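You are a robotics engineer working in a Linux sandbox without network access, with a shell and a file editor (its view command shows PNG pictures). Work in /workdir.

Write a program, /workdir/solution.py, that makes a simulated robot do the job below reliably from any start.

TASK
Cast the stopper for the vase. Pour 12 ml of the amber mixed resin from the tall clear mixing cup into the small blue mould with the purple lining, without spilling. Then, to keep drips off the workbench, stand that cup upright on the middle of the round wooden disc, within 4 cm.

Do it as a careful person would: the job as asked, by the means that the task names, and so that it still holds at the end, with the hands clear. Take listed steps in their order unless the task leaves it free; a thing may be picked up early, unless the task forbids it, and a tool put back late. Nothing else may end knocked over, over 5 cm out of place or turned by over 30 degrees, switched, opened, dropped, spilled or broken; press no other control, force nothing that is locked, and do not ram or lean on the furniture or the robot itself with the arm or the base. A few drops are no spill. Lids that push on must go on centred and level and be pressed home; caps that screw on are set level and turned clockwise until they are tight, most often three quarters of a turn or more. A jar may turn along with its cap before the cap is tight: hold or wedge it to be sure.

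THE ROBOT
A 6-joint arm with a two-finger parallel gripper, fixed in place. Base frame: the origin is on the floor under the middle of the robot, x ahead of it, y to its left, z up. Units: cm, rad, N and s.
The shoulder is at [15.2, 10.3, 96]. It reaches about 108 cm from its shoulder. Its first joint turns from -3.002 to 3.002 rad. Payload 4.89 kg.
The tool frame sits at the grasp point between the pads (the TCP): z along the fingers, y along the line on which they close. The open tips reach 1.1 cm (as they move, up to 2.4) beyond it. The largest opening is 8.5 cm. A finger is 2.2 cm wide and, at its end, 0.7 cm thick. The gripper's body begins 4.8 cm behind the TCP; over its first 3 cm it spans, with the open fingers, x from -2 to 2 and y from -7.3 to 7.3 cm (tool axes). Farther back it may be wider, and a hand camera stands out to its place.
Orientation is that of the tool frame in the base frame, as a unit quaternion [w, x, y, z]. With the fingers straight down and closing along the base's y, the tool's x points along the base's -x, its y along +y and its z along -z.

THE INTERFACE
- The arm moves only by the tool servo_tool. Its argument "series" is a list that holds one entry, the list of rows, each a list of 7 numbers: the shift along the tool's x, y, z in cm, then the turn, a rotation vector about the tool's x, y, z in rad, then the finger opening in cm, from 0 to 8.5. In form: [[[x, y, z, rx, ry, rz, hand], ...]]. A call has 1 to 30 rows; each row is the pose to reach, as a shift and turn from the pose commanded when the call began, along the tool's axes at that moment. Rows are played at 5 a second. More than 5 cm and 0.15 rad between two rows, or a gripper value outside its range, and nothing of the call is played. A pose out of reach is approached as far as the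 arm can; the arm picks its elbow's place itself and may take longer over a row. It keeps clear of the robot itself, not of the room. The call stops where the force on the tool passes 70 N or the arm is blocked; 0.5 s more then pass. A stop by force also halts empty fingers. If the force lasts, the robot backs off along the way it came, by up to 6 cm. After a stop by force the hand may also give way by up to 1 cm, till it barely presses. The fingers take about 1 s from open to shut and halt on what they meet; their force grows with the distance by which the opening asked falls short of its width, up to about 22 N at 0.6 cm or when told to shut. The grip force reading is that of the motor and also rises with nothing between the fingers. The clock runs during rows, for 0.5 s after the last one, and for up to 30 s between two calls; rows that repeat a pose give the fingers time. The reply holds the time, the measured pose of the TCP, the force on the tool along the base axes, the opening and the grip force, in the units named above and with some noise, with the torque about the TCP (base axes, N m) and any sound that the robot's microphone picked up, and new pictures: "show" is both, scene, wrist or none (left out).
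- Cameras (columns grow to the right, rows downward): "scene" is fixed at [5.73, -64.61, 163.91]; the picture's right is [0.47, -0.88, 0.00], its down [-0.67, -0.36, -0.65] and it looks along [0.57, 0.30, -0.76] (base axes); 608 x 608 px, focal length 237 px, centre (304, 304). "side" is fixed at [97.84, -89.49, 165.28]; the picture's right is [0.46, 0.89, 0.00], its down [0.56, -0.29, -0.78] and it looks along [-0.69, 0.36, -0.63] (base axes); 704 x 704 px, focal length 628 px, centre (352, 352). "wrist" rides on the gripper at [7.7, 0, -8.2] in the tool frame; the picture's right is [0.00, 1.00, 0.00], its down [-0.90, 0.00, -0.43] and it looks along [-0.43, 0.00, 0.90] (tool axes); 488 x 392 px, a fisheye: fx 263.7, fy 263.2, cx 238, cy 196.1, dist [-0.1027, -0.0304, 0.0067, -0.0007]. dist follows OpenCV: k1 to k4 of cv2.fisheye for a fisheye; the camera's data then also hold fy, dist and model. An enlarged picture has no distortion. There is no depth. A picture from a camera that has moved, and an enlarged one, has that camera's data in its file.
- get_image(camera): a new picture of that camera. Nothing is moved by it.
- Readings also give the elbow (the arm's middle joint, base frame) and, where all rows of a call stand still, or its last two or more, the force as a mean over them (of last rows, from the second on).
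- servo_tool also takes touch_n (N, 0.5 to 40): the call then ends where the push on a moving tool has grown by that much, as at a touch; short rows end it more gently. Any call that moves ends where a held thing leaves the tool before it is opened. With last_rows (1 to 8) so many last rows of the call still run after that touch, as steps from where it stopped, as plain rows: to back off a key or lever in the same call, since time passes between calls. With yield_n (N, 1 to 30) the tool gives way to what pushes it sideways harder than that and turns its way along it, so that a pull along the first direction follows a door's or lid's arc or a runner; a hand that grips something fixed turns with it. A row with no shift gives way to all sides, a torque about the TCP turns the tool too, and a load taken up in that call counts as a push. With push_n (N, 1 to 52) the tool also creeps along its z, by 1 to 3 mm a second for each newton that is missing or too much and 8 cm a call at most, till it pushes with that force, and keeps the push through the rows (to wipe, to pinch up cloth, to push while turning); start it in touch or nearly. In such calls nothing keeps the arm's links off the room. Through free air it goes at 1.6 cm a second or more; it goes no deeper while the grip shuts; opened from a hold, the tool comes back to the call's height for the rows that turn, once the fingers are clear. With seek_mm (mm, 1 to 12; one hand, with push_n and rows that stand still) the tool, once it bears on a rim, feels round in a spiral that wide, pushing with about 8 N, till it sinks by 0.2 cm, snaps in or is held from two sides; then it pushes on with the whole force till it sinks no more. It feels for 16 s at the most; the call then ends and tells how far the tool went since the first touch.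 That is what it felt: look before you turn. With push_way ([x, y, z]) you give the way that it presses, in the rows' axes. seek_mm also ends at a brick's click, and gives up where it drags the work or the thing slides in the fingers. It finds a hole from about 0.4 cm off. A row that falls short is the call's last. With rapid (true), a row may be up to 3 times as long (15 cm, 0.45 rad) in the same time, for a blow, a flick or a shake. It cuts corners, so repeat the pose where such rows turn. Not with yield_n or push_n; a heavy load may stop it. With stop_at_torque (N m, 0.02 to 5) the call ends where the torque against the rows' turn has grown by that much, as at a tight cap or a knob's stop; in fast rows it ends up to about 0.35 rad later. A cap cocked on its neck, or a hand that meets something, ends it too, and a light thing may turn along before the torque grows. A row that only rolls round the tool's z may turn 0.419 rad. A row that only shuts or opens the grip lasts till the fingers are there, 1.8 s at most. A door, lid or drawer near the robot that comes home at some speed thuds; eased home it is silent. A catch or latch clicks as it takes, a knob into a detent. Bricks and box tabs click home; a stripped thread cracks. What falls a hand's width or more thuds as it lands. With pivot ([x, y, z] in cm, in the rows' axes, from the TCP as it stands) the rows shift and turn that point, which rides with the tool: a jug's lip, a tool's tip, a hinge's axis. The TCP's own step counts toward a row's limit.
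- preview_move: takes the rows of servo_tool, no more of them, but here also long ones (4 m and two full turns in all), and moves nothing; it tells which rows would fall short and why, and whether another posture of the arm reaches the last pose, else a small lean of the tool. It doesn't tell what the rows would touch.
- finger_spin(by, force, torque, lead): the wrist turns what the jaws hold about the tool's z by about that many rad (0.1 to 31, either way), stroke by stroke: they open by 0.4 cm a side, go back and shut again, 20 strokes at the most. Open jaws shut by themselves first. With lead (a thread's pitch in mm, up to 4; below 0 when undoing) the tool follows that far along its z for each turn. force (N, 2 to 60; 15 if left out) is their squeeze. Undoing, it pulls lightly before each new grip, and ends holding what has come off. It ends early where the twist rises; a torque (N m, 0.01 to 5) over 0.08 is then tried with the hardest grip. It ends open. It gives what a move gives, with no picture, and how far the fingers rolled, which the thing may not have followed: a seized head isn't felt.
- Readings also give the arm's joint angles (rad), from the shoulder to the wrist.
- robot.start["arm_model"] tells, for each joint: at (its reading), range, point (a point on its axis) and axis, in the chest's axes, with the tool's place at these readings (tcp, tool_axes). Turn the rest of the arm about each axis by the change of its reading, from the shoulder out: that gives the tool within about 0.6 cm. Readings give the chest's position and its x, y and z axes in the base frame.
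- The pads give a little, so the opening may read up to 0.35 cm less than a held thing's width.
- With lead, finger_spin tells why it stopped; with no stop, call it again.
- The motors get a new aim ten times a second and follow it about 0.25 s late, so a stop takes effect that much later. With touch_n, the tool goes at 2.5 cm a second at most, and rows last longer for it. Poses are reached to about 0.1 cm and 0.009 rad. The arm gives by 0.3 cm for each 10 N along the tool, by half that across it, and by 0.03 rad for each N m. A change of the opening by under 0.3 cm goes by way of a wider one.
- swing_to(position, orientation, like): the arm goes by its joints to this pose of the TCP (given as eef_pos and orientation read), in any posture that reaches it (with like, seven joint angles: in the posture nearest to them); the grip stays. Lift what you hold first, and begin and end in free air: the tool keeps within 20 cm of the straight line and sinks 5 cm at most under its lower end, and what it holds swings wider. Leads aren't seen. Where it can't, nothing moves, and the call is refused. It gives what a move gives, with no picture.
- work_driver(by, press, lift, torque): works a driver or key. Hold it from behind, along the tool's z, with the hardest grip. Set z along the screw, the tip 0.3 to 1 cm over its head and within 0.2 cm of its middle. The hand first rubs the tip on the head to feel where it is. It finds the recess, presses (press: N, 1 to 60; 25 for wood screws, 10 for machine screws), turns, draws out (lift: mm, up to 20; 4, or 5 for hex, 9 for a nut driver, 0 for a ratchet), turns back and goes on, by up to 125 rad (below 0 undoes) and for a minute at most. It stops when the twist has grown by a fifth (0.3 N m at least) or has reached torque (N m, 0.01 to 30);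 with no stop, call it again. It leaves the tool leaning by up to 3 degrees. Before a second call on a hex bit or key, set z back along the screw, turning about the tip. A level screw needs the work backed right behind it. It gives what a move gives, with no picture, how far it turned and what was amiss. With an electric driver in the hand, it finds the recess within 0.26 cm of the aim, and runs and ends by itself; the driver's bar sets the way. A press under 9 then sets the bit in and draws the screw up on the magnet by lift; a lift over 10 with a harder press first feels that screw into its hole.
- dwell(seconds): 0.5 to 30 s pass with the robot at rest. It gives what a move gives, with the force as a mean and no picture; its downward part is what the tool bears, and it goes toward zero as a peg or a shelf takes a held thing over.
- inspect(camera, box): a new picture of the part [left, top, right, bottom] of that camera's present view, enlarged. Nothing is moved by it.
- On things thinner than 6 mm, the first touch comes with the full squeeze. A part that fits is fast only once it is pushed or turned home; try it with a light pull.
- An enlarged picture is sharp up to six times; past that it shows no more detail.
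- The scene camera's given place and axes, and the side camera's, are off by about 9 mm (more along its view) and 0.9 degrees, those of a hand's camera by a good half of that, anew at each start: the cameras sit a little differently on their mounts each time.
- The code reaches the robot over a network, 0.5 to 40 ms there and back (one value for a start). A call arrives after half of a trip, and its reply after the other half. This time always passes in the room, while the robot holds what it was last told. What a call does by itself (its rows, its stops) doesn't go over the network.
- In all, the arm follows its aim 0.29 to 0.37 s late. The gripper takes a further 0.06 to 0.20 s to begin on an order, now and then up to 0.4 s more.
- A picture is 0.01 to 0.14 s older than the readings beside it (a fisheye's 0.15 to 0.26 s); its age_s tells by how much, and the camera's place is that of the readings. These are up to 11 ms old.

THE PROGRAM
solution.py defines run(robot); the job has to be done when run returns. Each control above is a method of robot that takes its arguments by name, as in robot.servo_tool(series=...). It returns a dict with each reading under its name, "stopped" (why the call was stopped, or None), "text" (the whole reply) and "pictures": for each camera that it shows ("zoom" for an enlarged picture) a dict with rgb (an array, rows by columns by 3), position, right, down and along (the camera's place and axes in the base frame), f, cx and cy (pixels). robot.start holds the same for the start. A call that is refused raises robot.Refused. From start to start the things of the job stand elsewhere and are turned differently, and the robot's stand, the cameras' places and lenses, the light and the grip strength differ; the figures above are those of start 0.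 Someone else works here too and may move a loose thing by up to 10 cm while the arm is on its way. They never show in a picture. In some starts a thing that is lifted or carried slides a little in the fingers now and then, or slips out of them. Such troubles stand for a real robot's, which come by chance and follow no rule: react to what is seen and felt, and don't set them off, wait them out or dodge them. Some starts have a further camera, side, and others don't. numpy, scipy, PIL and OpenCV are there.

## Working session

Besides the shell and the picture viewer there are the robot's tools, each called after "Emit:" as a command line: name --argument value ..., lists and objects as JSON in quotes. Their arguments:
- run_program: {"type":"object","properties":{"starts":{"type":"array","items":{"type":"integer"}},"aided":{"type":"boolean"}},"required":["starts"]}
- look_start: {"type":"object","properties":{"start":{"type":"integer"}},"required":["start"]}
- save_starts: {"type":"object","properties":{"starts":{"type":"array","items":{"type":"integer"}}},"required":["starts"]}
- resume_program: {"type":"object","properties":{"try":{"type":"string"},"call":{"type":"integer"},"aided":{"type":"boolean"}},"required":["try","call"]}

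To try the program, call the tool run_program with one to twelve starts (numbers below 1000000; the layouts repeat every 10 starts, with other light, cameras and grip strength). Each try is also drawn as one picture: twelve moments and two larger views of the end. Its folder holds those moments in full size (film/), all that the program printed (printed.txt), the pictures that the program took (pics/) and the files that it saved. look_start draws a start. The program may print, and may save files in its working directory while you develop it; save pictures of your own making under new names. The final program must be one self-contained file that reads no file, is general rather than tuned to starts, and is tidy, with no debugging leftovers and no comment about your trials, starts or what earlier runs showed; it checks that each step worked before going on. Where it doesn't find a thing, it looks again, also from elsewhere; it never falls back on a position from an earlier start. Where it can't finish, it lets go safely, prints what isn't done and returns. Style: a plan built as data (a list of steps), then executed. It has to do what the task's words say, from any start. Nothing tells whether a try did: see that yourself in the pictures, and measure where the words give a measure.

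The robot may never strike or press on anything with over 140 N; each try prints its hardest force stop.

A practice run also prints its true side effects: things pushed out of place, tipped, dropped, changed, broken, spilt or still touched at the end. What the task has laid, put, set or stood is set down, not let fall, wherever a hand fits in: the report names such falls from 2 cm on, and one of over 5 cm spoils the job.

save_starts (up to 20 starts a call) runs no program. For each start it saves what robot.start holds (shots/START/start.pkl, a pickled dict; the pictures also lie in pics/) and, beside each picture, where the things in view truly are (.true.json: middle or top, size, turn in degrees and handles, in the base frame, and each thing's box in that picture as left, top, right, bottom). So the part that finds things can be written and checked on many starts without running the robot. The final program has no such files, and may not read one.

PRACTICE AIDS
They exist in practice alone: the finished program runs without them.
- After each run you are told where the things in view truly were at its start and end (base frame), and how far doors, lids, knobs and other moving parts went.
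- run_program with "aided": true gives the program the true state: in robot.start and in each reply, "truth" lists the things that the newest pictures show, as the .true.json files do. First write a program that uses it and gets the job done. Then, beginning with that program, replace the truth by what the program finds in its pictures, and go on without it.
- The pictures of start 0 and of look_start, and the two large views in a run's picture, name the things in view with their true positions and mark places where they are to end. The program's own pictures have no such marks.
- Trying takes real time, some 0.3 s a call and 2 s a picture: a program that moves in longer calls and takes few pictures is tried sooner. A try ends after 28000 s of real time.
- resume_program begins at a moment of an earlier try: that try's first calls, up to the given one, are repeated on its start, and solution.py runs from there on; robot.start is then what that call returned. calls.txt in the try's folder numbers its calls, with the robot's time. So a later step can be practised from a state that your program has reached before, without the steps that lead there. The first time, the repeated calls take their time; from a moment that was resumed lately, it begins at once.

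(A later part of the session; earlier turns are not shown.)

View /workdir/pics/all_scene0.png

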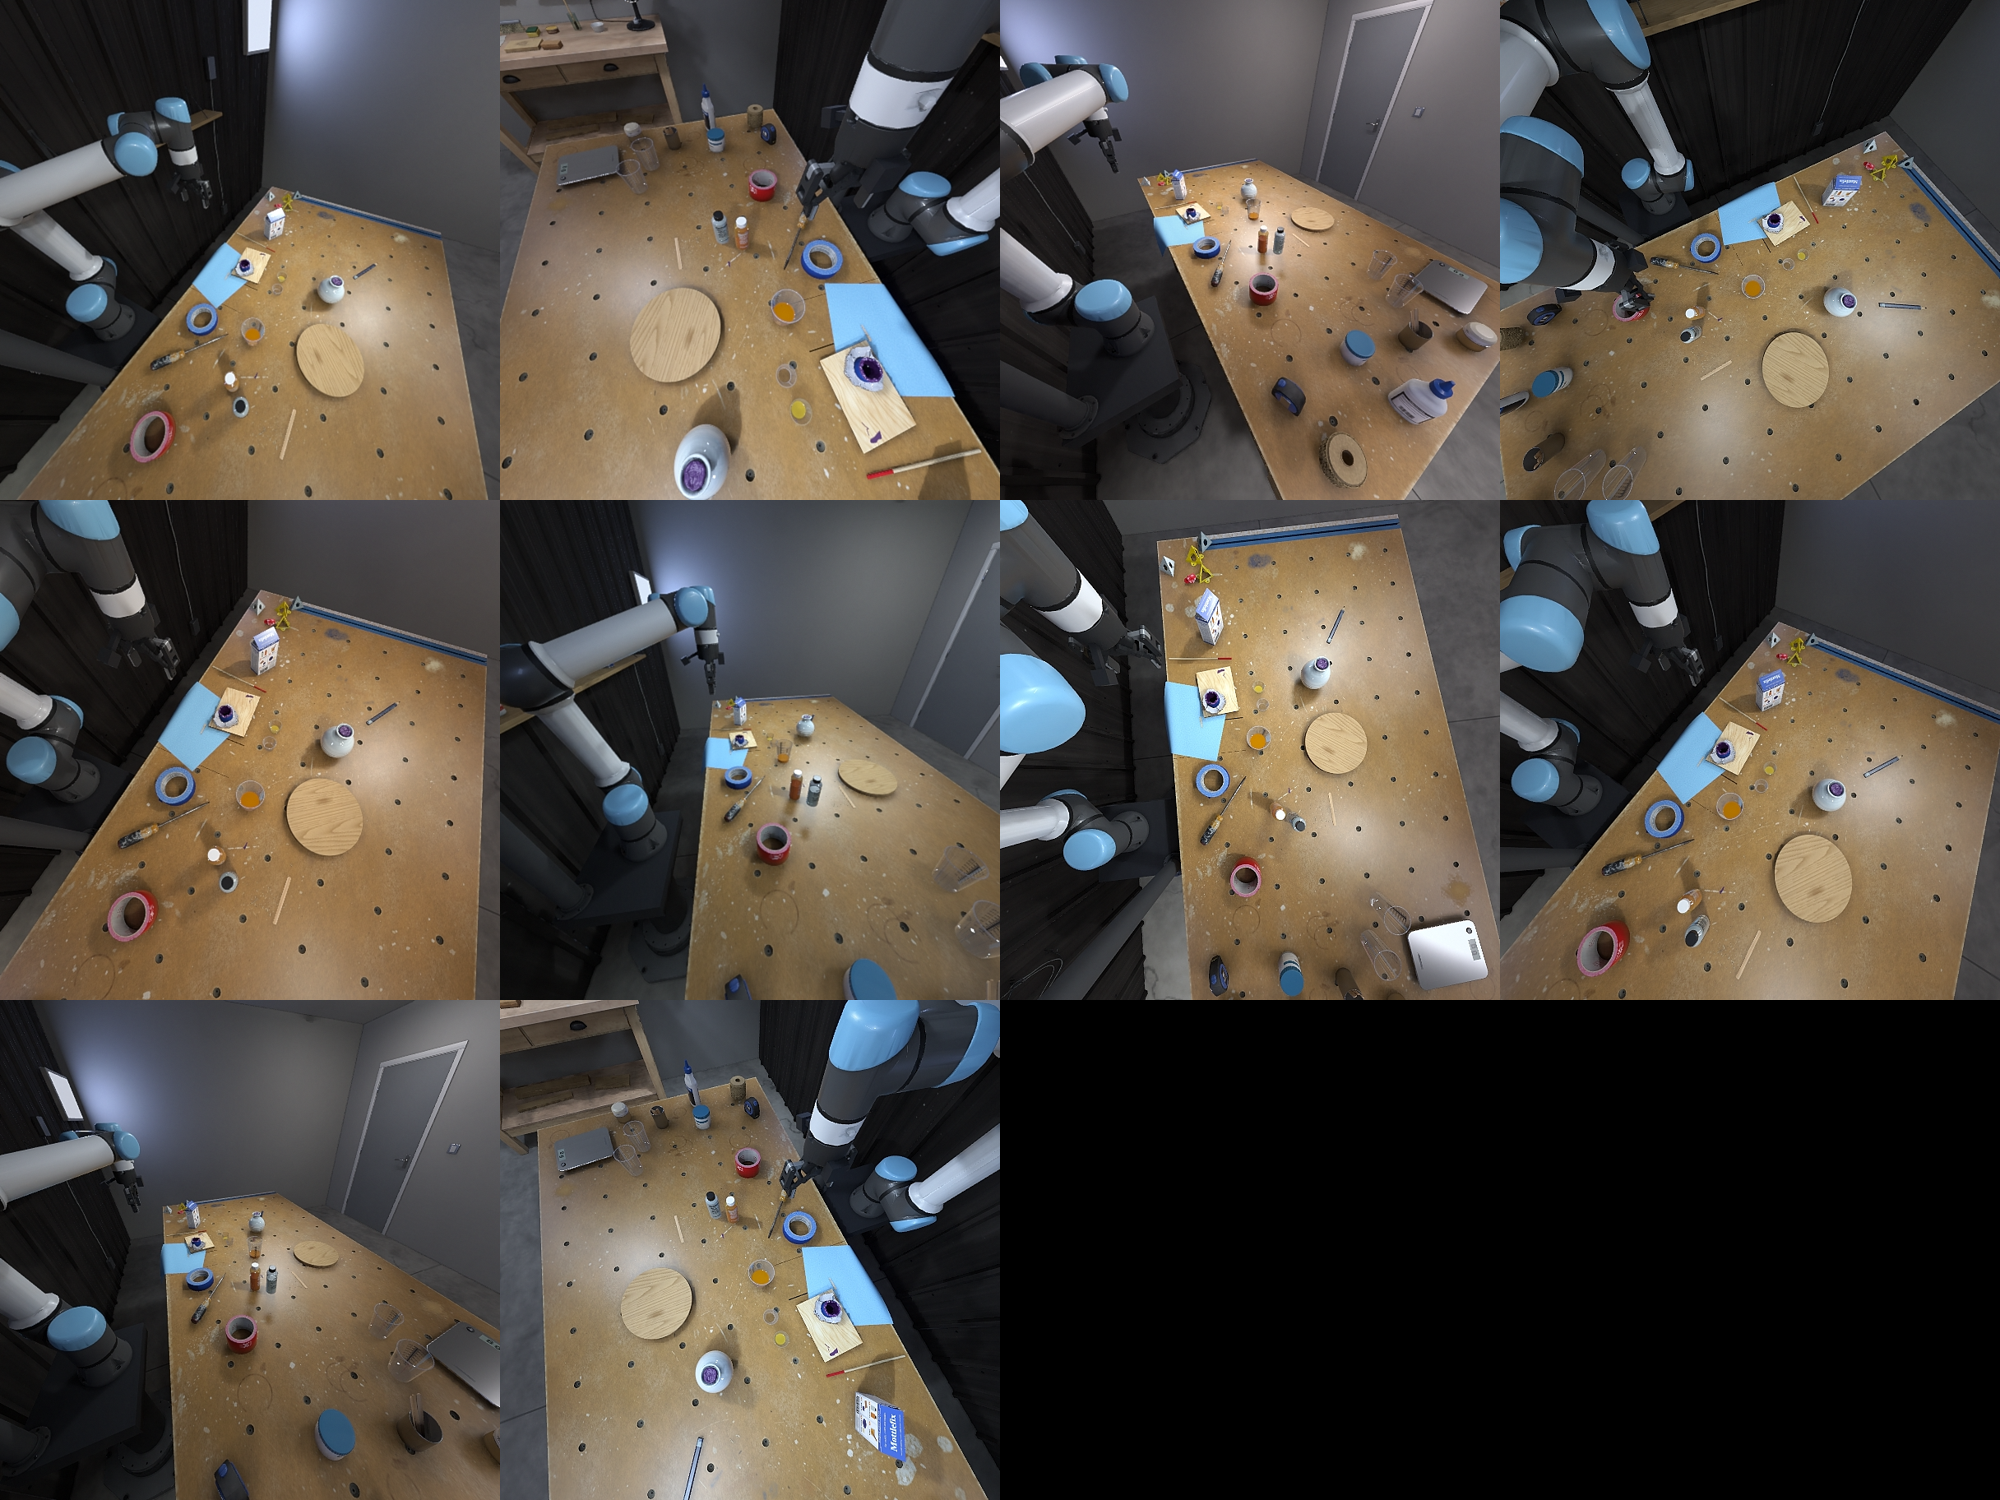

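View /workdir/pics/all_side0.png

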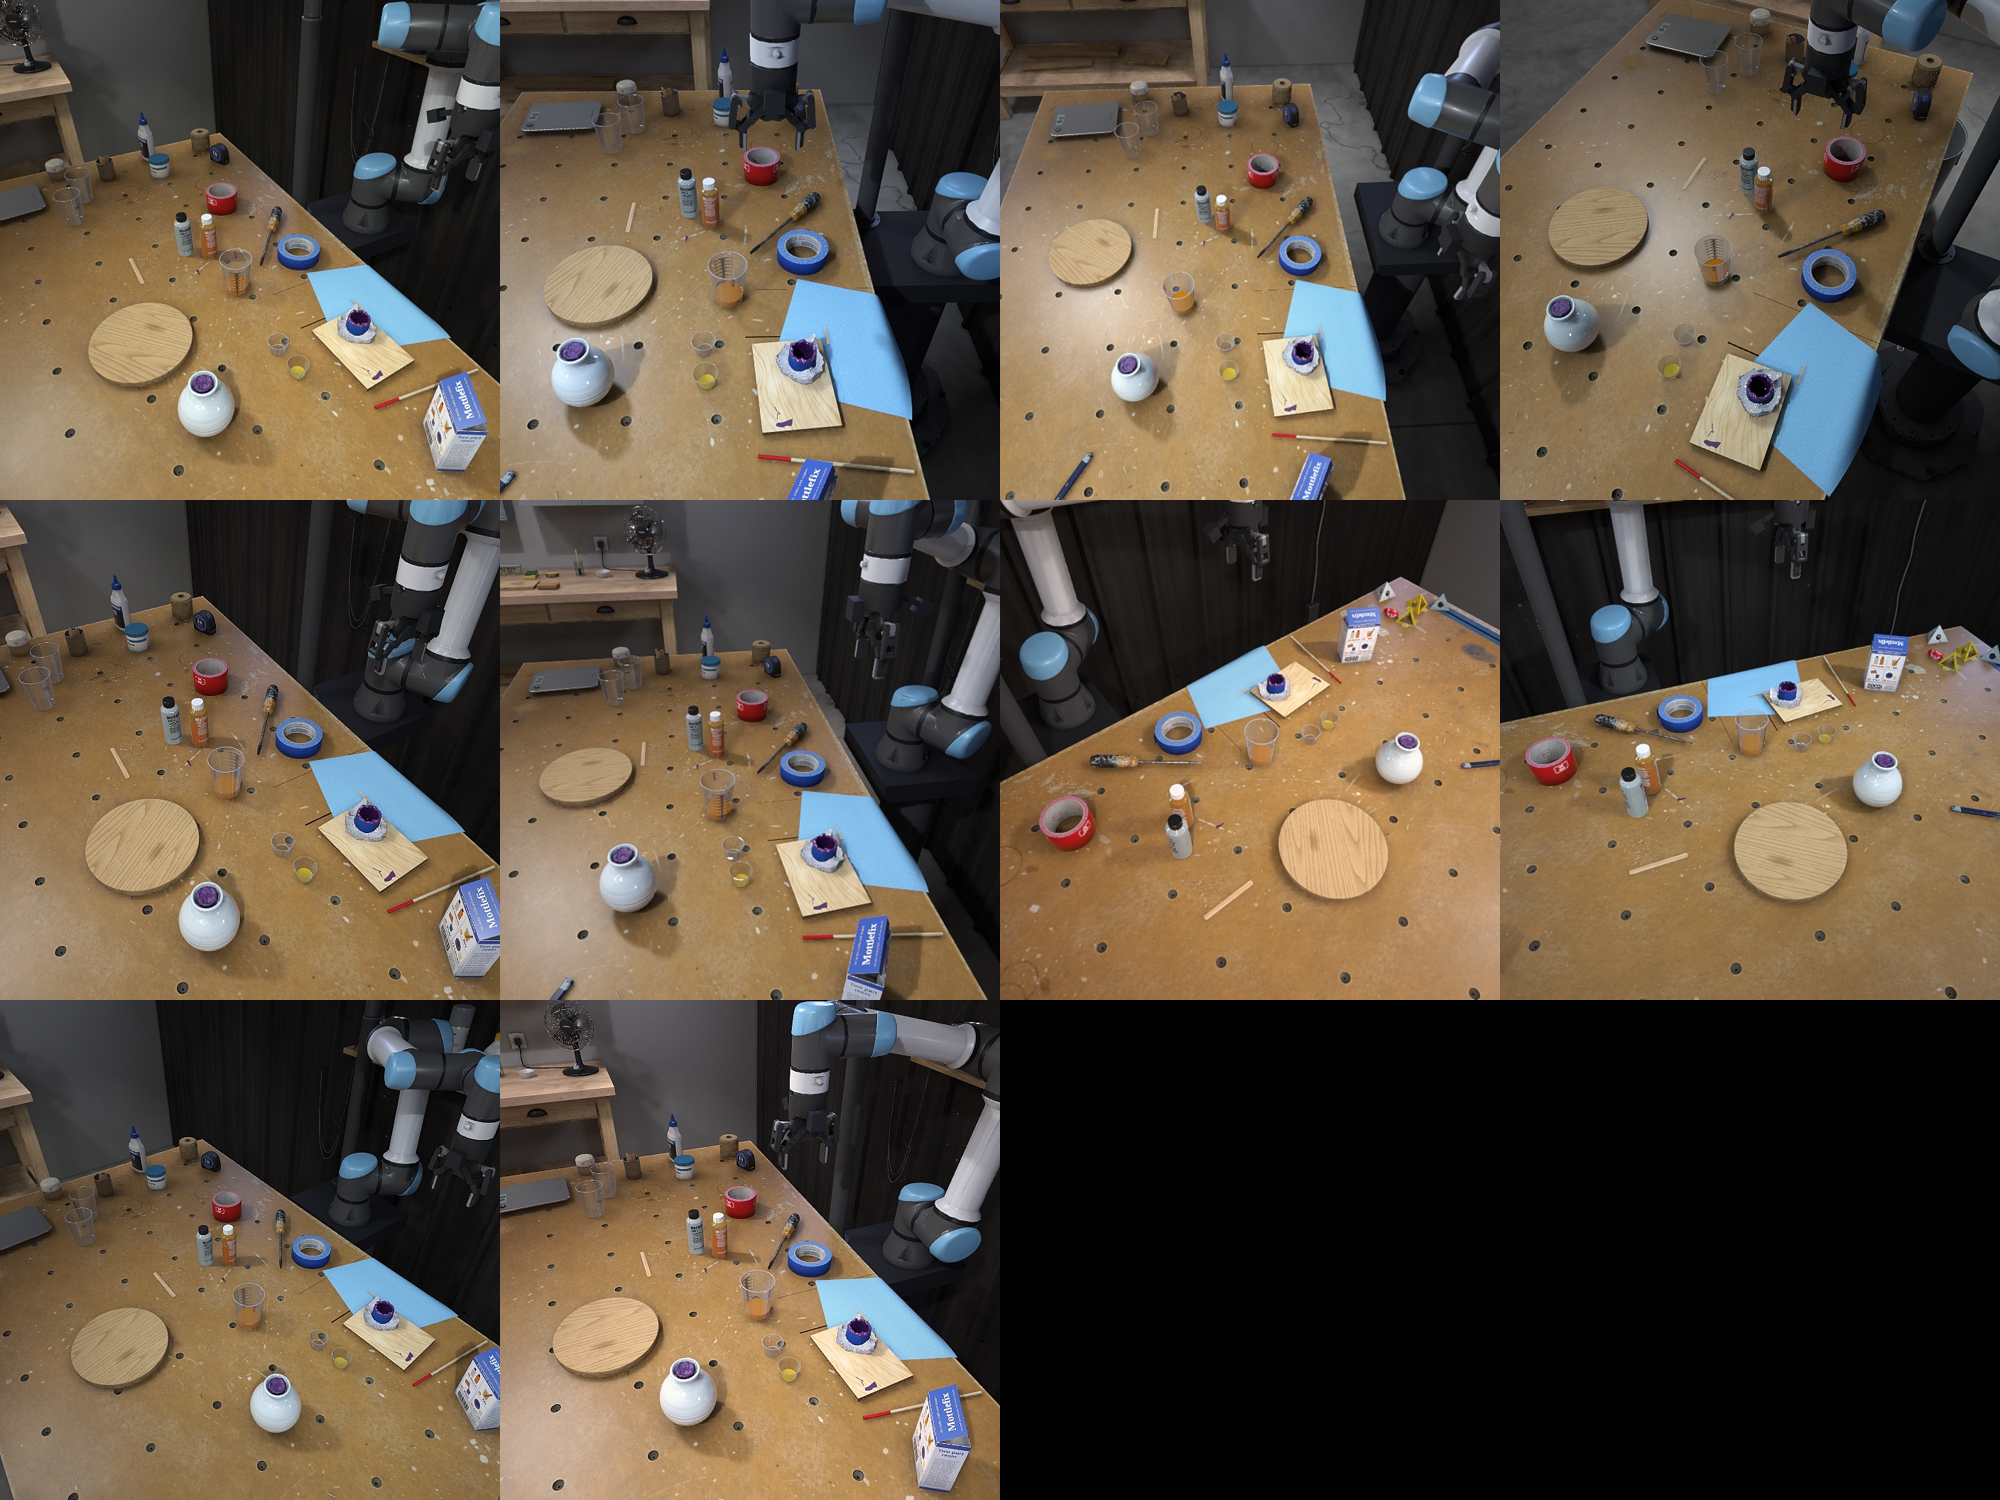

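```bash
cd /workdir; python3 -c "
import pickle,json,numpy as np
allt={}
for i in range(20):
    for c in ('scene','side','wrist'):
        for t in json.load(open(f'shots/{i}/pics/000_{c}.true.json'))['things']:
            allt.setdefault(i%10,{})[(t['name'],round(t['centre'][0]/3),round(t['centre'][1]/3))]=t
for l in (0,2,3):
    print('layout',l)
    for k,t in sorted(allt[l].items()): print('  ',{a:b for a,b in t.items() if a not in('box','corners','own_corners')})
"; cat shots/10/pics/000_wrist.true.json | head -c 1500
```

```text
layout 0
   {'name': 'bottle cap', 'centre': [5.6, -62.8, 101.5], 'size': [2.7, 2.7, 1.6], 'yaw': 40.0, 'tilt': 0, 'foot_top_z': [100.7, 102.3]}
   {'name': 'bottle cap', 'centre': [9.5, -57.4, 101.5], 'size': [2.7, 2.7, 1.6], 'yaw': 40.0, 'tilt': 0, 'foot_top_z': [100.7, 102.3]}
   {'name': 'crumpled cling film', 'centre': [49.8, -39.8, 91.8], 'top_z': 93.9}
   {'name': 'hardener bottle', 'centre': [9.5, -57.4, 96.0], 'size': [4.2, 4.2, 12.0], 'yaw': 40.0, 'tilt': 0, 'foot_top_z': [90.0, 101.9]}
   {'name': 'masking tape', 'centre': [21.7, -37.0, 91.7], 'size': [11.2, 11.2, 3.4], 'yaw': 10.0, 'tilt': 0, 'foot_top_z': [90.0, 93.4]}
   {'name': 'mixing cup', 'centre': [-35.0, -82.0, 94.7], 'size': [7.4, 7.3, 9.5], 'yaw': 70.0, 'tilt': 0, 'foot_top_z': [90.0, 99.5]}
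   {'name': 'mixing cup', 'centre': [-24.0, -87.0, 94.7], 'size': [7.4, 7.3, 9.5], 'yaw': 40.0, 'tilt': 0, 'foot_top_z': [90.0, 99.5]}
   {'name': 'mixing cup', 'centre': [24.9, -56.7, 94.7], 'size': [7.4, 7.3, 9.5], 'yaw': 121.0, 'tilt': 0, 'foot_top_z': [90.0, 99.5]}
   {'name': 'paper towel', 'centre': [44.6, -30.6, 89.6], 'top_z': 90.2, 'lies_open': 0.95}
   {'name': 'plywood offcut', 'centre': [54.1, -41.5, 90.6], 'size': [17.5, 13.0, 1.2], 'yaw': 4.0, 'tilt': 0, 'foot_top_z': [90.0, 91.2]}
   {'name': 'pot lid', 'centre': [-39.0, -55.0, 95.9], 'size': [6.8, 6.8, 1.3], 'yaw': 0.0, 'tilt': 0, 'foot_top_z': [95.2, 96.5]}
   {'name': 'resin bottle', 'centre': [5.6, -62.8, 96.0], 'size': [4.2, 4.2, 12.0], 'yaw': 40.0, 'tilt': 0, 'foot_top_z': [90.0, 101.9]}
   {'name': 'resin box lid', 'centre': [77.9, -42.4, 104.2], 'handles': [[78.5, -41.4, 105.3]], 'moves': 'turns', 'axis': [0.87, -0.5, 0.0], 'pivot': [76.8, -44.3, 102.7], 'now': 36.5, 'shut_open': [0.0, 170.0]}
   {'name': 'round table top', 'centre': [31.2, -82.6, 90.9], 'size': [22.0, 22.0, 1.8], 'yaw': 44.0, 'tilt': 0, 'foot_top_z': [90.0, 91.8]}
   {'name': 'sheathing tape', 'centre': [-9.9, -44.8, 93.0], 'size': [9.6, 9.6, 6.1], 'yaw': 58.0, 'tilt': 0, 'foot_top_z': [90.0, 96.1]}
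   {'name': 'silicone mould', 'centre': [50.3, -39.8, 93.1], 'size': [4.8, 4.8, 3.8], 'yaw': 0.0, 'tilt': 0, 'foot_top_z': [91.2, 95.0]}
   {'name': 'stick tin', 'centre': [-45.0, -72.0, 93.4], 'size': [5.4, 5.4, 6.8], 'yaw': 0.0, 'tilt': 0, 'foot_top_z': [90.0, 96.8]}
   {'name': 'stirring stick', 'centre': [-44.0, -72.2, 95.1], 'size': [11.4, 1.0, 0.2], 'yaw': -5.0, 'tilt': 55, 'foot_top_z': [90.4, 99.9]}
   {'name': 'stirring stick', 'centre': [7.0, -77.0, 90.1], 'size': [11.4, 1.0, 0.2], 'yaw': 0.0, 'tilt': 0, 'foot_top_z': [90.0, 90.2]}
   {'name': 'taped dowel', 'centre': [68.2, -36.2, 90.3], 'size': [24.0, 0.7, 0.7], 'yaw': -97.0, 'tilt': 0, 'foot_top_z': [90.0, 90.7]}
   {'name': 'wood splint', 'centre': [43.4, -34.3, 90.2], 'size': [4.2, 0.6, 0.2], 'yaw': 4.0, 'tilt': 0, 'foot_top_z': [90.1, 90.3]}
layout 2
   {'name': 'bottle cap', 'centre': [62.4, 4.5, 101.5], 'size': [2.7, 2.7, 1.6], 'yaw': 130.0, 'tilt': 0, 'foot_top_z': [100.7, 102.3]}
   {'name': 'bottle cap', 'centre': [67.8, 0.6, 101.5], 'size': [2.7, 2.7, 1.6], 'yaw': 130.0, 'tilt': 0, 'foot_top_z': [100.7, 102.3]}
   {'name': 'crumpled cling film', 'centre': [44.8, 44.8, 91.8], 'top_z': 93.9}
   {'name': 'hardener bottle', 'centre': [62.4, 4.5, 96.0], 'size': [4.2, 4.2, 12.0], 'yaw': 130.0, 'tilt': 0, 'foot_top_z': [90.0, 101.9]}
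   {'name': 'masking tape', 'centre': [42.0, 16.7, 91.7], 'size': [11.2, 11.2, 3.4], 'yaw': 100.0, 'tilt': 0, 'foot_top_z': [90.0, 93.4]}
   {'name': 'measuring cup', 'centre': [62.5, 41.4, 91.6], 'size': [4.2, 4.2, 3.2], 'yaw': 110.0, 'tilt': 0, 'foot_top_z': [90.0, 93.2]}
   {'name': 'measuring cup', 'centre': [61.9, 48.2, 91.6], 'size': [4.2, 4.2, 3.2], 'yaw': -120.0, 'tilt': 0, 'foot_top_z': [90.0, 93.2]}
   {'name': 'mixing cup', 'centre': [73.1, 29.3, 94.7], 'size': [7.4, 7.3, 9.5], 'yaw': -40.0, 'tilt': 0, 'foot_top_z': [90.0, 99.5]}
   {'name': 'paper towel', 'centre': [35.6, 39.6, 89.6], 'top_z': 90.2, 'lies_open': 0.95}
   {'name': 'plywood offcut', 'centre': [46.5, 49.1, 90.6], 'size': [17.5, 13.0, 1.2], 'yaw': 94.0, 'tilt': 0, 'foot_top_z': [90.0, 91.2]}
   {'name': 'resin bottle', 'centre': [67.8, 0.6, 96.0], 'size': [4.2, 4.2, 12.0], 'yaw': 130.0, 'tilt': 0, 'foot_top_z': [90.0, 101.9]}
   {'name': 'resin box lid', 'centre': [47.4, 72.9, 104.2], 'handles': [[46.4, 73.5, 105.3]], 'moves': 'turns', 'axis': [0.5, 0.87, 0.0], 'pivot': [49.3, 71.8, 102.7], 'now': 36.5, 'shut_open': [0.0, 170.0]}
   {'name': 'round table top', 'centre': [98.7, 12.0, 90.9], 'size': [22.0, 22.0, 1.8], 'yaw': 144.0, 'tilt': 0, 'foot_top_z': [90.0, 91.8]}
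   {'name': 'screwdriver', 'centre': [44.9, 6.4, 91.5], 'size': [26.8, 3.0, 3.0], 'yaw': 50.0, 'tilt': 0, 'foot_top_z': [90.0, 93.0]}
   {'name': 'silicone mould', 'centre': [44.8, 45.3, 93.1], 'size': [4.8, 4.8, 3.8], 'yaw': 90.0, 'tilt': 0, 'foot_top_z': [91.2, 95.0]}
   {'name': 'taped dowel', 'centre': [41.2, 63.2, 90.3], 'size': [24.0, 0.7, 0.7], 'yaw': -7.0, 'tilt': 0, 'foot_top_z': [90.0, 90.7]}
   {'name': 'wood splint', 'centre': [39.3, 38.4, 90.2], 'size': [4.2, 0.6, 0.2], 'yaw': 94.0, 'tilt': 0, 'foot_top_z': [90.1, 90.3]}
layout 3
   {'name': 'bead pot', 'centre': [-44.0, -55.0, 93.1], 'size': [6.6, 6.6, 6.2], 'yaw': 0.0, 'tilt': 0, 'foot_top_z': [90.0, 96.2]}
   {'name': 'bottle cap', 'centre': [0.6, -62.8, 101.5], 'size': [2.7, 2.7, 1.6], 'yaw': 40.0, 'tilt': 0, 'foot_top_z': [100.7, 102.3]}
   {'name': 'bottle cap', 'centre': [4.5, -57.4, 101.5], 'size': [2.7, 2.7, 1.6], 'yaw': 40.0, 'tilt': 0, 'foot_top_z': [100.7, 102.3]}
   {'name': 'hardener bottle', 'centre': [4.5, -57.4, 96.0], 'size': [4.2, 4.2, 12.0], 'yaw': 40.0, 'tilt': 0, 'foot_top_z': [90.0, 101.9]}
   {'name': 'masking tape', 'centre': [16.7, -37.0, 91.7], 'size': [11.2, 11.2, 3.4], 'yaw': 10.0, 'tilt': 0, 'foot_top_z': [90.0, 93.4]}
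   {'name': 'mixing cup', 'centre': [-40.0, -82.0, 94.7], 'size': [7.4, 7.3, 9.5], 'yaw': 70.0, 'tilt': 0, 'foot_top_z': [90.0, 99.5]}
   {'name': 'mixing cup', 'centre': [-29.0, -87.0, 94.7], 'size': [7.4, 7.3, 9.5], 'yaw': 40.0, 'tilt': 0, 'foot_top_z': [90.0, 99.5]}
   {'name': 'mixing cup', 'centre': [25.5, -59.0, 94.7], 'size': [7.4, 7.3, 9.5], 'yaw': -7.0, 'tilt': 0, 'foot_top_z': [90.0, 99.5]}
   {'name': 'pot lid', 'centre': [-44.0, -55.0, 95.9], 'size': [6.8, 6.8, 1.3], 'yaw': 0.0, 'tilt': 0, 'foot_top_z': [95.2, 96.5]}
   {'name': 'putty scrap', 'centre': [10.0, -62.9, 90.1], 'size': [2.0, 0.7, 0.2], 'yaw': 0.0, 'tilt': 0, 'foot_top_z': [90.0, 90.2]}
   {'name': 'resin bottle', 'centre': [0.6, -62.8, 96.0], 'size': [4.2, 4.2, 12.0], 'yaw': 40.0, 'tilt': 0, 'foot_top_z': [90.0, 101.9]}
   {'name': 'round table top', 'centre': [25.7, -88.4, 90.9], 'size': [22.0, 22.0, 1.8], 'yaw': 123.0, 'tilt': 0, 'foot_top_z': [90.0, 91.8]}
   {'name': 'screwdriver', 'centre': [6.4, -39.9, 91.5], 'size': [26.8, 3.0, 3.0], 'yaw': -40.0, 'tilt': 0, 'foot_top_z': [90.0, 93.0]}
   {'name': 'sheathing tape', 'centre': [-14.9, -44.8, 93.0], 'size': [9.6, 9.6, 6.1], 'yaw': 58.0, 'tilt': 0, 'foot_top_z': [90.0, 96.1]}
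   {'name': 'silicone mould', 'centre': [45.3, -39.8, 93.1], 'size': [4.8, 4.8, 3.8], 'yaw': 0.0, 'tilt': 0, 'foot_top_z': [91.2, 95.0]}
   {'name': 'stick tin', 'centre': [-50.0, -72.0, 93.4], 'size': [5.4, 5.4, 6.8], 'yaw': 0.0, 'tilt': 0, 'foot_top_z': [90.0, 96.8]}
   {'name': 'stirring stick', 'centre': [-49.0, -72.2, 95.1], 'size': [11.4, 1.0, 0.2], 'yaw': -5.0, 'tilt': 55, 'foot_top_z': [90.4, 99.9]}
   {'name': 'stirring stick', 'centre': [2.0, -77.0, 90.1], 'size': [11.4, 1.0, 0.2], 'yaw': 0.0, 'tilt': 0, 'foot_top_z': [90.0, 90.2]}
{"time_s": 0.0, "things": [{"name": "mixing cup", "centre": [24.9, -56.7, 94.7], "size": [7.4, 7.3, 9.5], "yaw": 121.0, "tilt": 0, "foot_top_z": [90.0, 99.5], "box": [304, 303, 353, 356]}, {"name": "silicone mould", "centre": [50.3, -39.8, 93.1], "size": [4.8, 4.8, 3.8], "yaw": 0.0, "tilt": 0, "foot_top_z": [91.2, 95.0]}, {"name": "round table top", "centre": [31.2, -82.6, 90.9], "size": [22.0, 22.0, 1.8], "yaw": 44.0, "tilt": 0, "foot_top_z": [90.0, 91.8], "box": [160, 304, 258, 358]}, {"name": "mixing cup", "centre": [-24.0, -87.0, 94.7], "size": [7.4, 7.3, 9.5], "yaw": 40.0, "tilt": 0, "foot_top_z": [90.0, 99.5], "box": [91, 27, 181, 111]}, {"name": "bottle cap", "centre": [5.6, -62.8, 101.5], "size": [2.7, 2.7, 1.6], "yaw": 40.0, "tilt": 0, "foot_top_z": [100.7, 102.3], "box": [320, 292, 334, 310]}, {"name": "mixing cup", "centre": [-35.0, -82.0, 94.7], "size": [7.4, 7.3, 9.5], "yaw": 70.0, "tilt": 0, "foot_top_z": [90.0, 99.5], "box": [129, -41, 222, 26]}, {"name": "resin bottle", "centre": [5.6, -62.8, 96.0], "size": [4.2, 4.2, 12.0], "yaw": 40.0, "tilt": 0, "foot_top_z": [90.0, 101.9], "box": [300, 242, 330, 302]}, {"name": "stirring stick", "centre": [7.0, -77.0, 90.1], "size": [11.4, 1.0, 0.2], "yaw": 0.0, "tilt": 0, "foot_top_z":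 [90.0, 90.2], "box": [229, 233, 235, 285]}, {"name": "bottle cap", "centre": [9.5, -57.4, 101.5], "size": [2.7, 2.7, 1.6], "yaw": 40.0, "tilt": 0, "foot_top_z": [100.7, 102.3]}, {"name": "hardener bottle", "centre": [9.5, -57.4, 96.0], "siz
```

View /workdir/pics/all_scene1.png

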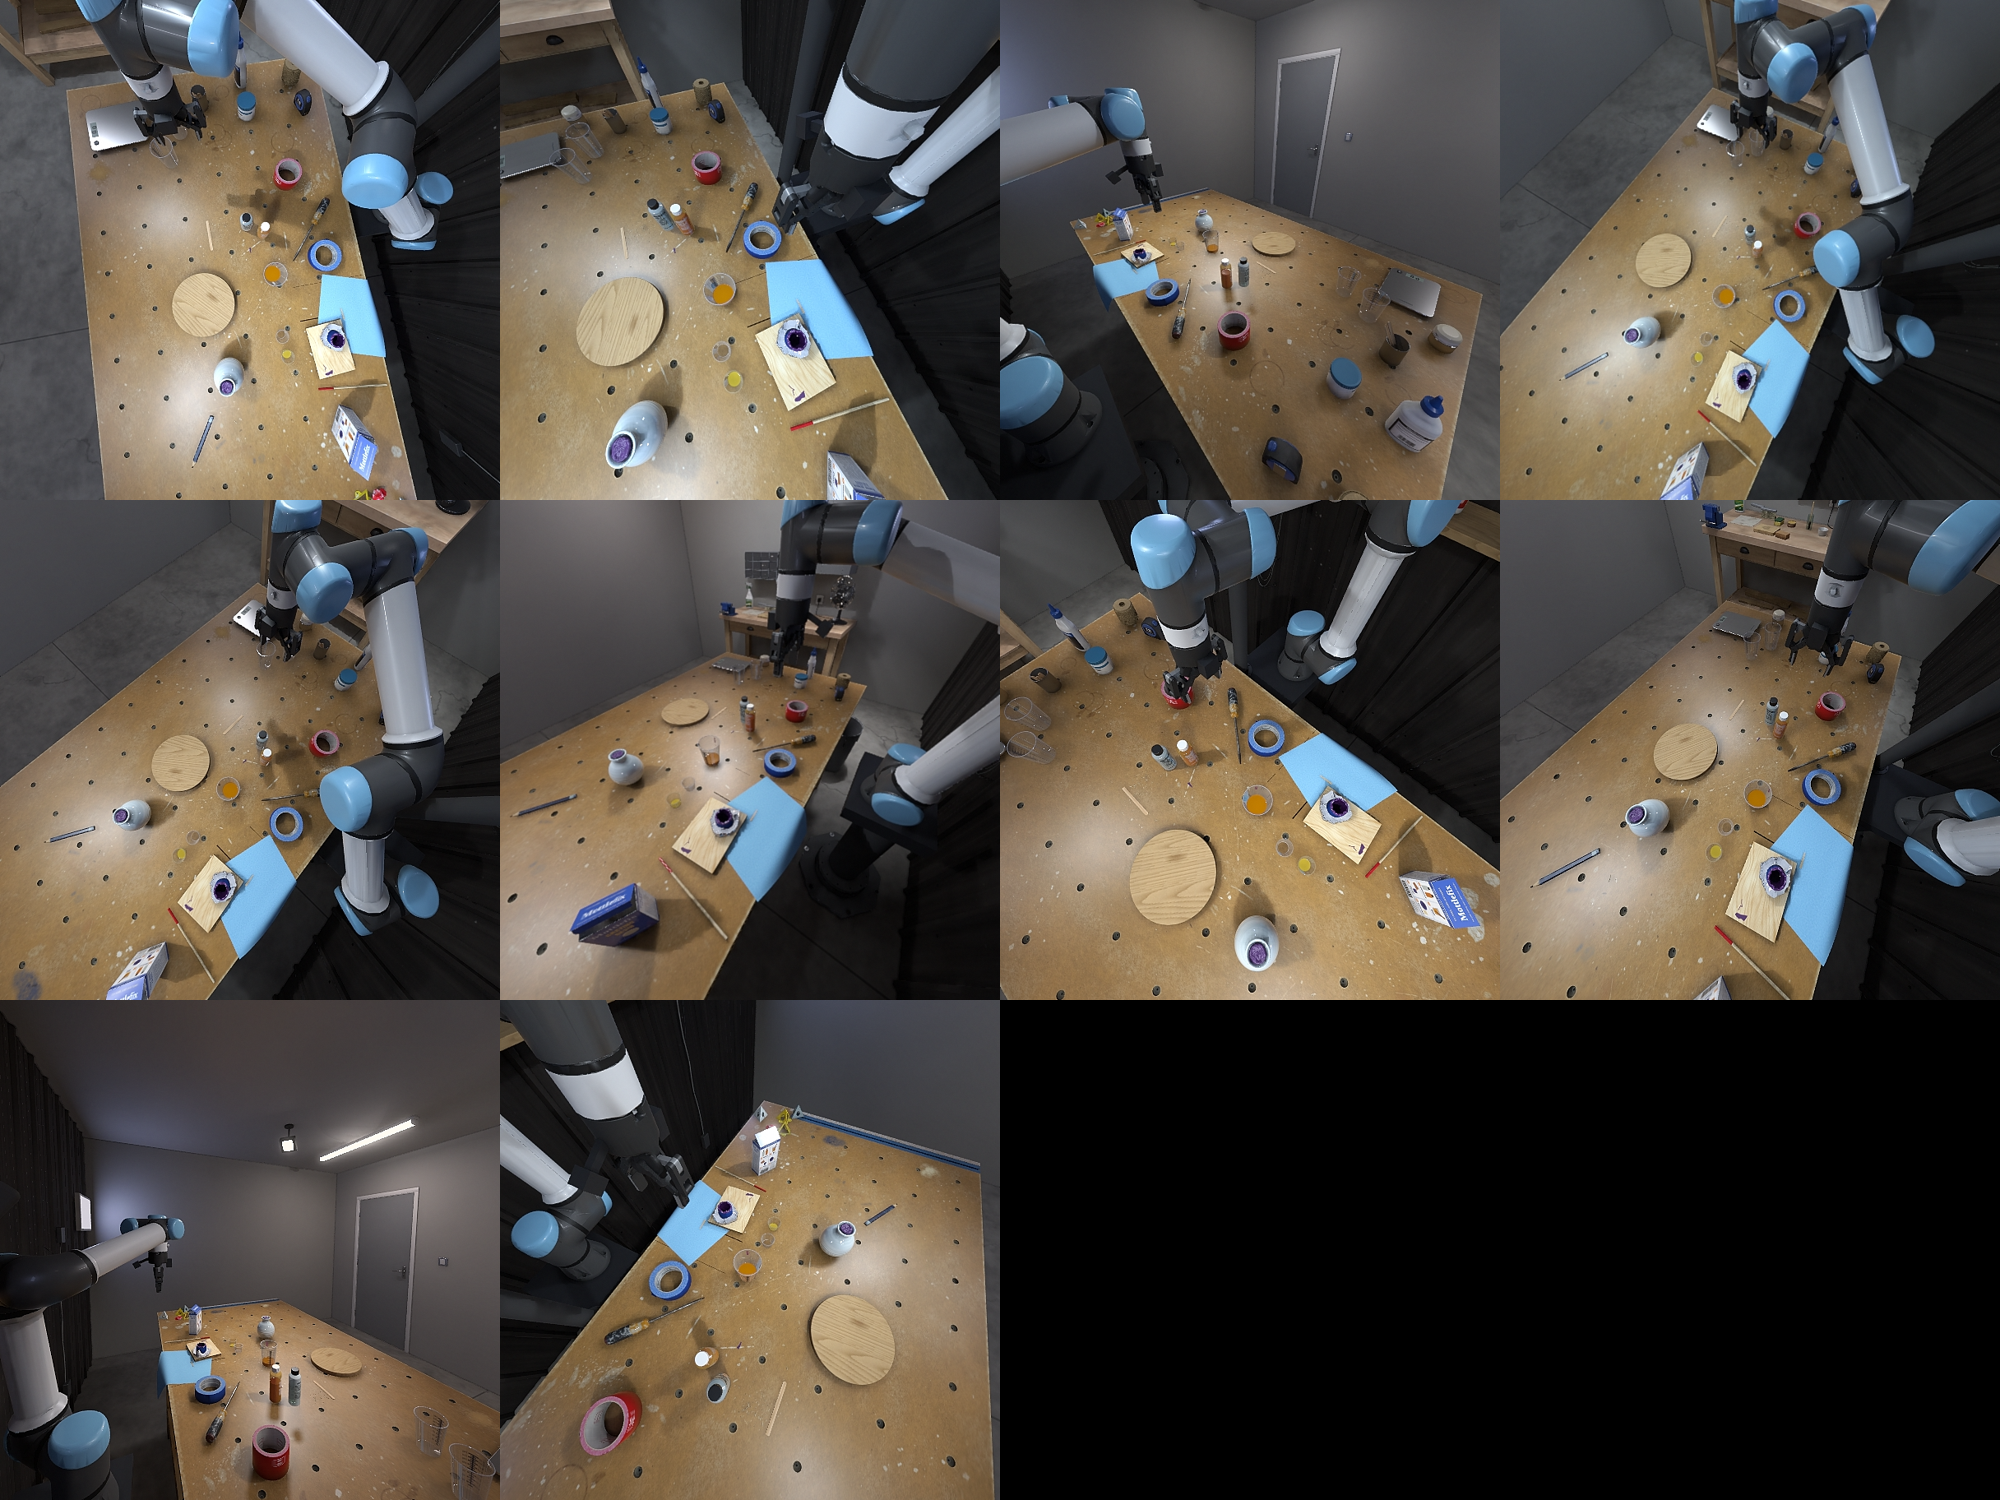

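```bash
cd /workdir; cat > solution.py <<'EOF'
import numpy as np, os, json
from scipy.spatial.transform import Rotation as Rot

def quat2R(q): return Rot.from_quat([q[1],q[2],q[3],q[0]]).as_matrix()
def R2quat(R):
    q=Rot.from_matrix(R).as_quat(); return [q[3],q[0],q[1],q[2]]
def project(p,X):
    d=np.asarray(X,float)-p['position']; x,y,z=d@p['right'],d@p['down'],d@p['along']
    if p.get('model')=='fisheye':
        r=np.hypot(x,y); th=np.arctan2(r,z); k=p['dist']
        td=th*(1+k[0]*th**2+k[1]*th**4+k[2]*th**6+k[3]*th**8)
        return np.array([p['cx']+p['f']*td*x/r,p['cy']+p['fy']*td*y/r])
    return np.array([p['cx']+p['f']*x/z,p['cy']+p['f']*y/z])
def zoom(robot,name,p,X,rad):
    u=project(p,X); r=p['f']*rad/np.linalg.norm(np.array(X)-p['position'])
    o=robot.inspect(camera=name,box=[int(u[0]-r),int(u[1]-r),int(u[0]+r),int(u[1]+r)])
    z=o['pictures']['zoom']; print(name,u,r,{a:(b if a!='rgb' else b.shape) for a,b in z.items()}); return o
def run(robot):
    s=robot.start
    print(os.getcwd(), os.listdir('.'), os.path.exists('/workdir/solution.py'))
    print(s['truth'])
    T=s['truth']
    T=T['things'] if isinstance(T,dict) else T
    cup=np.array(T[0]['centre']); mould=np.array(T[1]['centre'])
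    for c in ('side','scene'):
        if c in s['pictures']:
            o=zoom(robot,c,s['pictures'][c],cup,8); zoom(robot,c,s['pictures'][c],mould,8)
    print(o['text']); print(list(o))
    for X in (mould,cup):
        o=robot.swing_to(position=[X[0]+2,X[1],106],orientation=[0,0,1,0])
        print(o['text'])
        o=robot.get_image(camera='wrist'); print(o['text'])
        zoom(robot,'wrist',o['pictures']['wrist'],X,7)
    for k in range(4):
        o=robot.dwell(seconds=[1,5,30,30][k]); print(o['text'])
    o=robot.preview_move(series=[[[0,0,-5,0,0,0,8.5],[0,0,-5,0,1.5,0,8.5],[-100,0,-5,0,1.5,0,8.5]]]); print({k:v for k,v in o.items() if k not in('pictures','truth')})
EOF
```

```text
(no output)
```

Emit:
run_program --starts '[0]' --aided true

```text
start 0: the program ran to its end; ended at 71 s after 15 calls; force stops 0; side effects: none; picture: runs/002_start0/film.png
truly, at the start (base frame, cm): mixing cup middle [24.9, -56.7, 94.7], turned 121.0 degrees; silicone mould middle [50.3, -39.8, 93.1], turned 0.0 degrees; round table top middle [31.2, -82.6, 90.9], turned 44.0 degrees; paper towel middle [44.6, -30.6, 89.6], its own corners [[28.3, -38.5, 90.0], [53.6, -46.2, 90.0], [60.9, -22.3, 89.9], [35.8, -19.3, 82.8]], 95% lying open; wood splint middle [43.4, -34.3, 90.2], turned 4.0 degrees; crumpled cling film middle [49.8, -39.8, 91.8]; plywood offcut middle [54.1, -41.5, 90.6], turned 4.0 degrees; resin box lid middle [77.9, -42.4, 104.2], turned to 36.5 degrees (shut 0.0, open 170.0); taped dowel middle [68.2, -36.2, 90.3], turned -97.0 degrees; masking tape middle [21.7, -37.0, 91.7], turned 10.0 degrees
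truly, at the end (base frame, cm): mixing cup middle [24.9, -56.7, 94.7], turned 121.0 degrees; silicone mould middle [50.3, -39.8, 93.1], turned 0.0 degrees; round table top middle [31.2, -82.6, 90.9], turned 44.0 degrees; bottle cap middle [9.5, -57.4, 101.5], turned 40.0 degrees; hardener bottle middle [9.5, -57.4, 96.0], turned 40.0 degrees; putty scrap middle [15.0, -62.9, 90.1], turned 0.0 degrees; bottle cap middle [5.6, -62.8, 101.5], turned 40.0 degrees; measuring cup middle [46.4, -57.5, 91.6], turned 20.0 degrees; resin bottle middle [5.6, -62.8, 96.0], turned 40.0 degrees; masking tape middle [21.7, -37.0, 91.7], turned 10.0 degrees; measuring cup middle [53.2, -56.9, 91.6], turned 150.0 degrees; crumpled cling film middle [49.8, -39.8, 91.8]; wood splint middle [43.4, -34.3, 90.2], turned 4.0 degrees; stirring stick middle [7.0, -77.0, 90.1], turned 0.0 degrees; screwdriver middle [11.4, -39.9, 91.5], turned -40.0 degrees; putty plug middle [54.4, -77.1, 100.7], turned 0.0 degrees
truly, parts that move: resin box lid turns from 0 (shut) to 170 (open) degrees: 36.5 at the start, 36.5 to 36.5 on the way, 36.5 at the end
ent: [-0.02, -0.02, 0.03]
width: 8.52
finger_force: 0.1
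joint angles: [-1.443, 0.246, 0.0, 1.506, 1.752, 1.569, -1.442]
elbow: [7.66, -10.22, 136.96]
chest position: [-0.01, -0.01, 96.0]
chest axes: [[1.0, -0.0002, 0.0], [0.0002, 1.0, 0.0], [0.0, 0.0, 1.0]]
taken
wrist [238.30251411 154.33682112] 91.15766744794358 {'position': array([ 19.13, -56.75, 114.11]), 'right': array([3.0e-04, 1.0e+00, 1.5e-03]), 'down': array([ 9.014e-01, -9.000e-04,  4.331e-01]), 'along': array([ 0.4331,  0.0012, -0.9014]), 'f': 578.3, 'cx': 243.8, 'cy': 364.8, 'age_s': 0.205, 'rgb': (488, 488, 3)}
clock: 4.5
eef_pos: [26.9, -56.67, 105.97]
orientation: [0.0, 0.0, 1.0, 0.0]
contact_force: [1.0, -0.2, 0.4]
mean force: [-0.13, -0.17, -0.21]
moment: [0.01, 0.01, -0.02]
width: 8.52
finger_force: 0.0
joint angles: [-1.442, 0.246, 0.0, 1.506, 1.752, 1.571, -1.442]
elbow: [7.66, -10.22, 136.96]
chest position: [0.0, -0.01, 96.0]
chest axes: [[1.0, 0.0, 0.0], [0.0, 1.0, 0.0], [0.0, 0.0, 1.0]]
clock: 10.0
eef_pos: [26.9, -56.67, 105.97]
orientation: [0.0, 0.0, 1.0, 0.0]
contact_force: [-0.9, -0.3, 0.1]
mean force: [-0.11, 0.01, 0.07]
moment: [-0.02, -0.02, 0.01]
width: 8.52
finger_force: 0.0
joint angles: [-1.442, 0.246, 0.0, 1.506, 1.752, 1.571, -1.442]
elbow: [7.66, -10.22, 136.96]
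chest position: [0.0, -0.01, 96.0]
chest axes: [[1.0, 0.0, 0.0], [0.0, 1.0, 0.0], [0.0, 0.0, 1.0]]
clock: 40.5
eef_pos: [26.9, -56.67, 105.97]
orientation: [0.0, 0.0, 1.0, 0.0]
contact_force: [0.4, 0.1, 1.1]
mean force: [0.02, -0.02, -0.06]
moment: [-0.02, 0.0, -0.02]
width: 8.52
finger_force: 0.0
joint angles: [-1.442, 0.246, 0.0, 1.506, 1.752, 1.571, -1.442]
elbow: [7.66, -10.22, 136.96]
chest position: [0.0, -0.01, 96.0]
chest axes: [[1.0, 0.0, 0.0], [0.0, 1.0, 0.0], [0.0, 0.0, 1.0]]
clock: 71.0
eef_pos: [26.9, -56.67, 105.97]
orientation: [0.0, 0.0, 1.0, 0.0]
contact_force: [0.3, 0.2, -0.3]
mean force: [0.02, 0.0, 0.02]
moment: [-0.03, -0.02, -0.03]
width: 8.52
finger_force: 0.1
joint angles: [-1.442, 0.246, 0.0, 1.506, 1.752, 1.571, -1.442]
elbow: [7.66, -10.22, 136.96]
chest position: [0.0, -0.01, 96.0]
chest axes: [[1.0, 0.0, 0.0], [0.0, 1.0, 0.0], [0.0, 0.0, 1.0]]
{'stopped': None, 'text': 'would fall short: row 3 (row 3: joint 3 at its end (1 is at the shoulder); short by 89.2 cm and 0.0 rad; no clear posture reaches the last pose from here)', 'would fall short': 'row 3 (row 3: joint 3 at its end (1 is at the shoulder); short by 89.2 cm and 0.0 rad; no clear posture reaches the last pose from here)'}
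```

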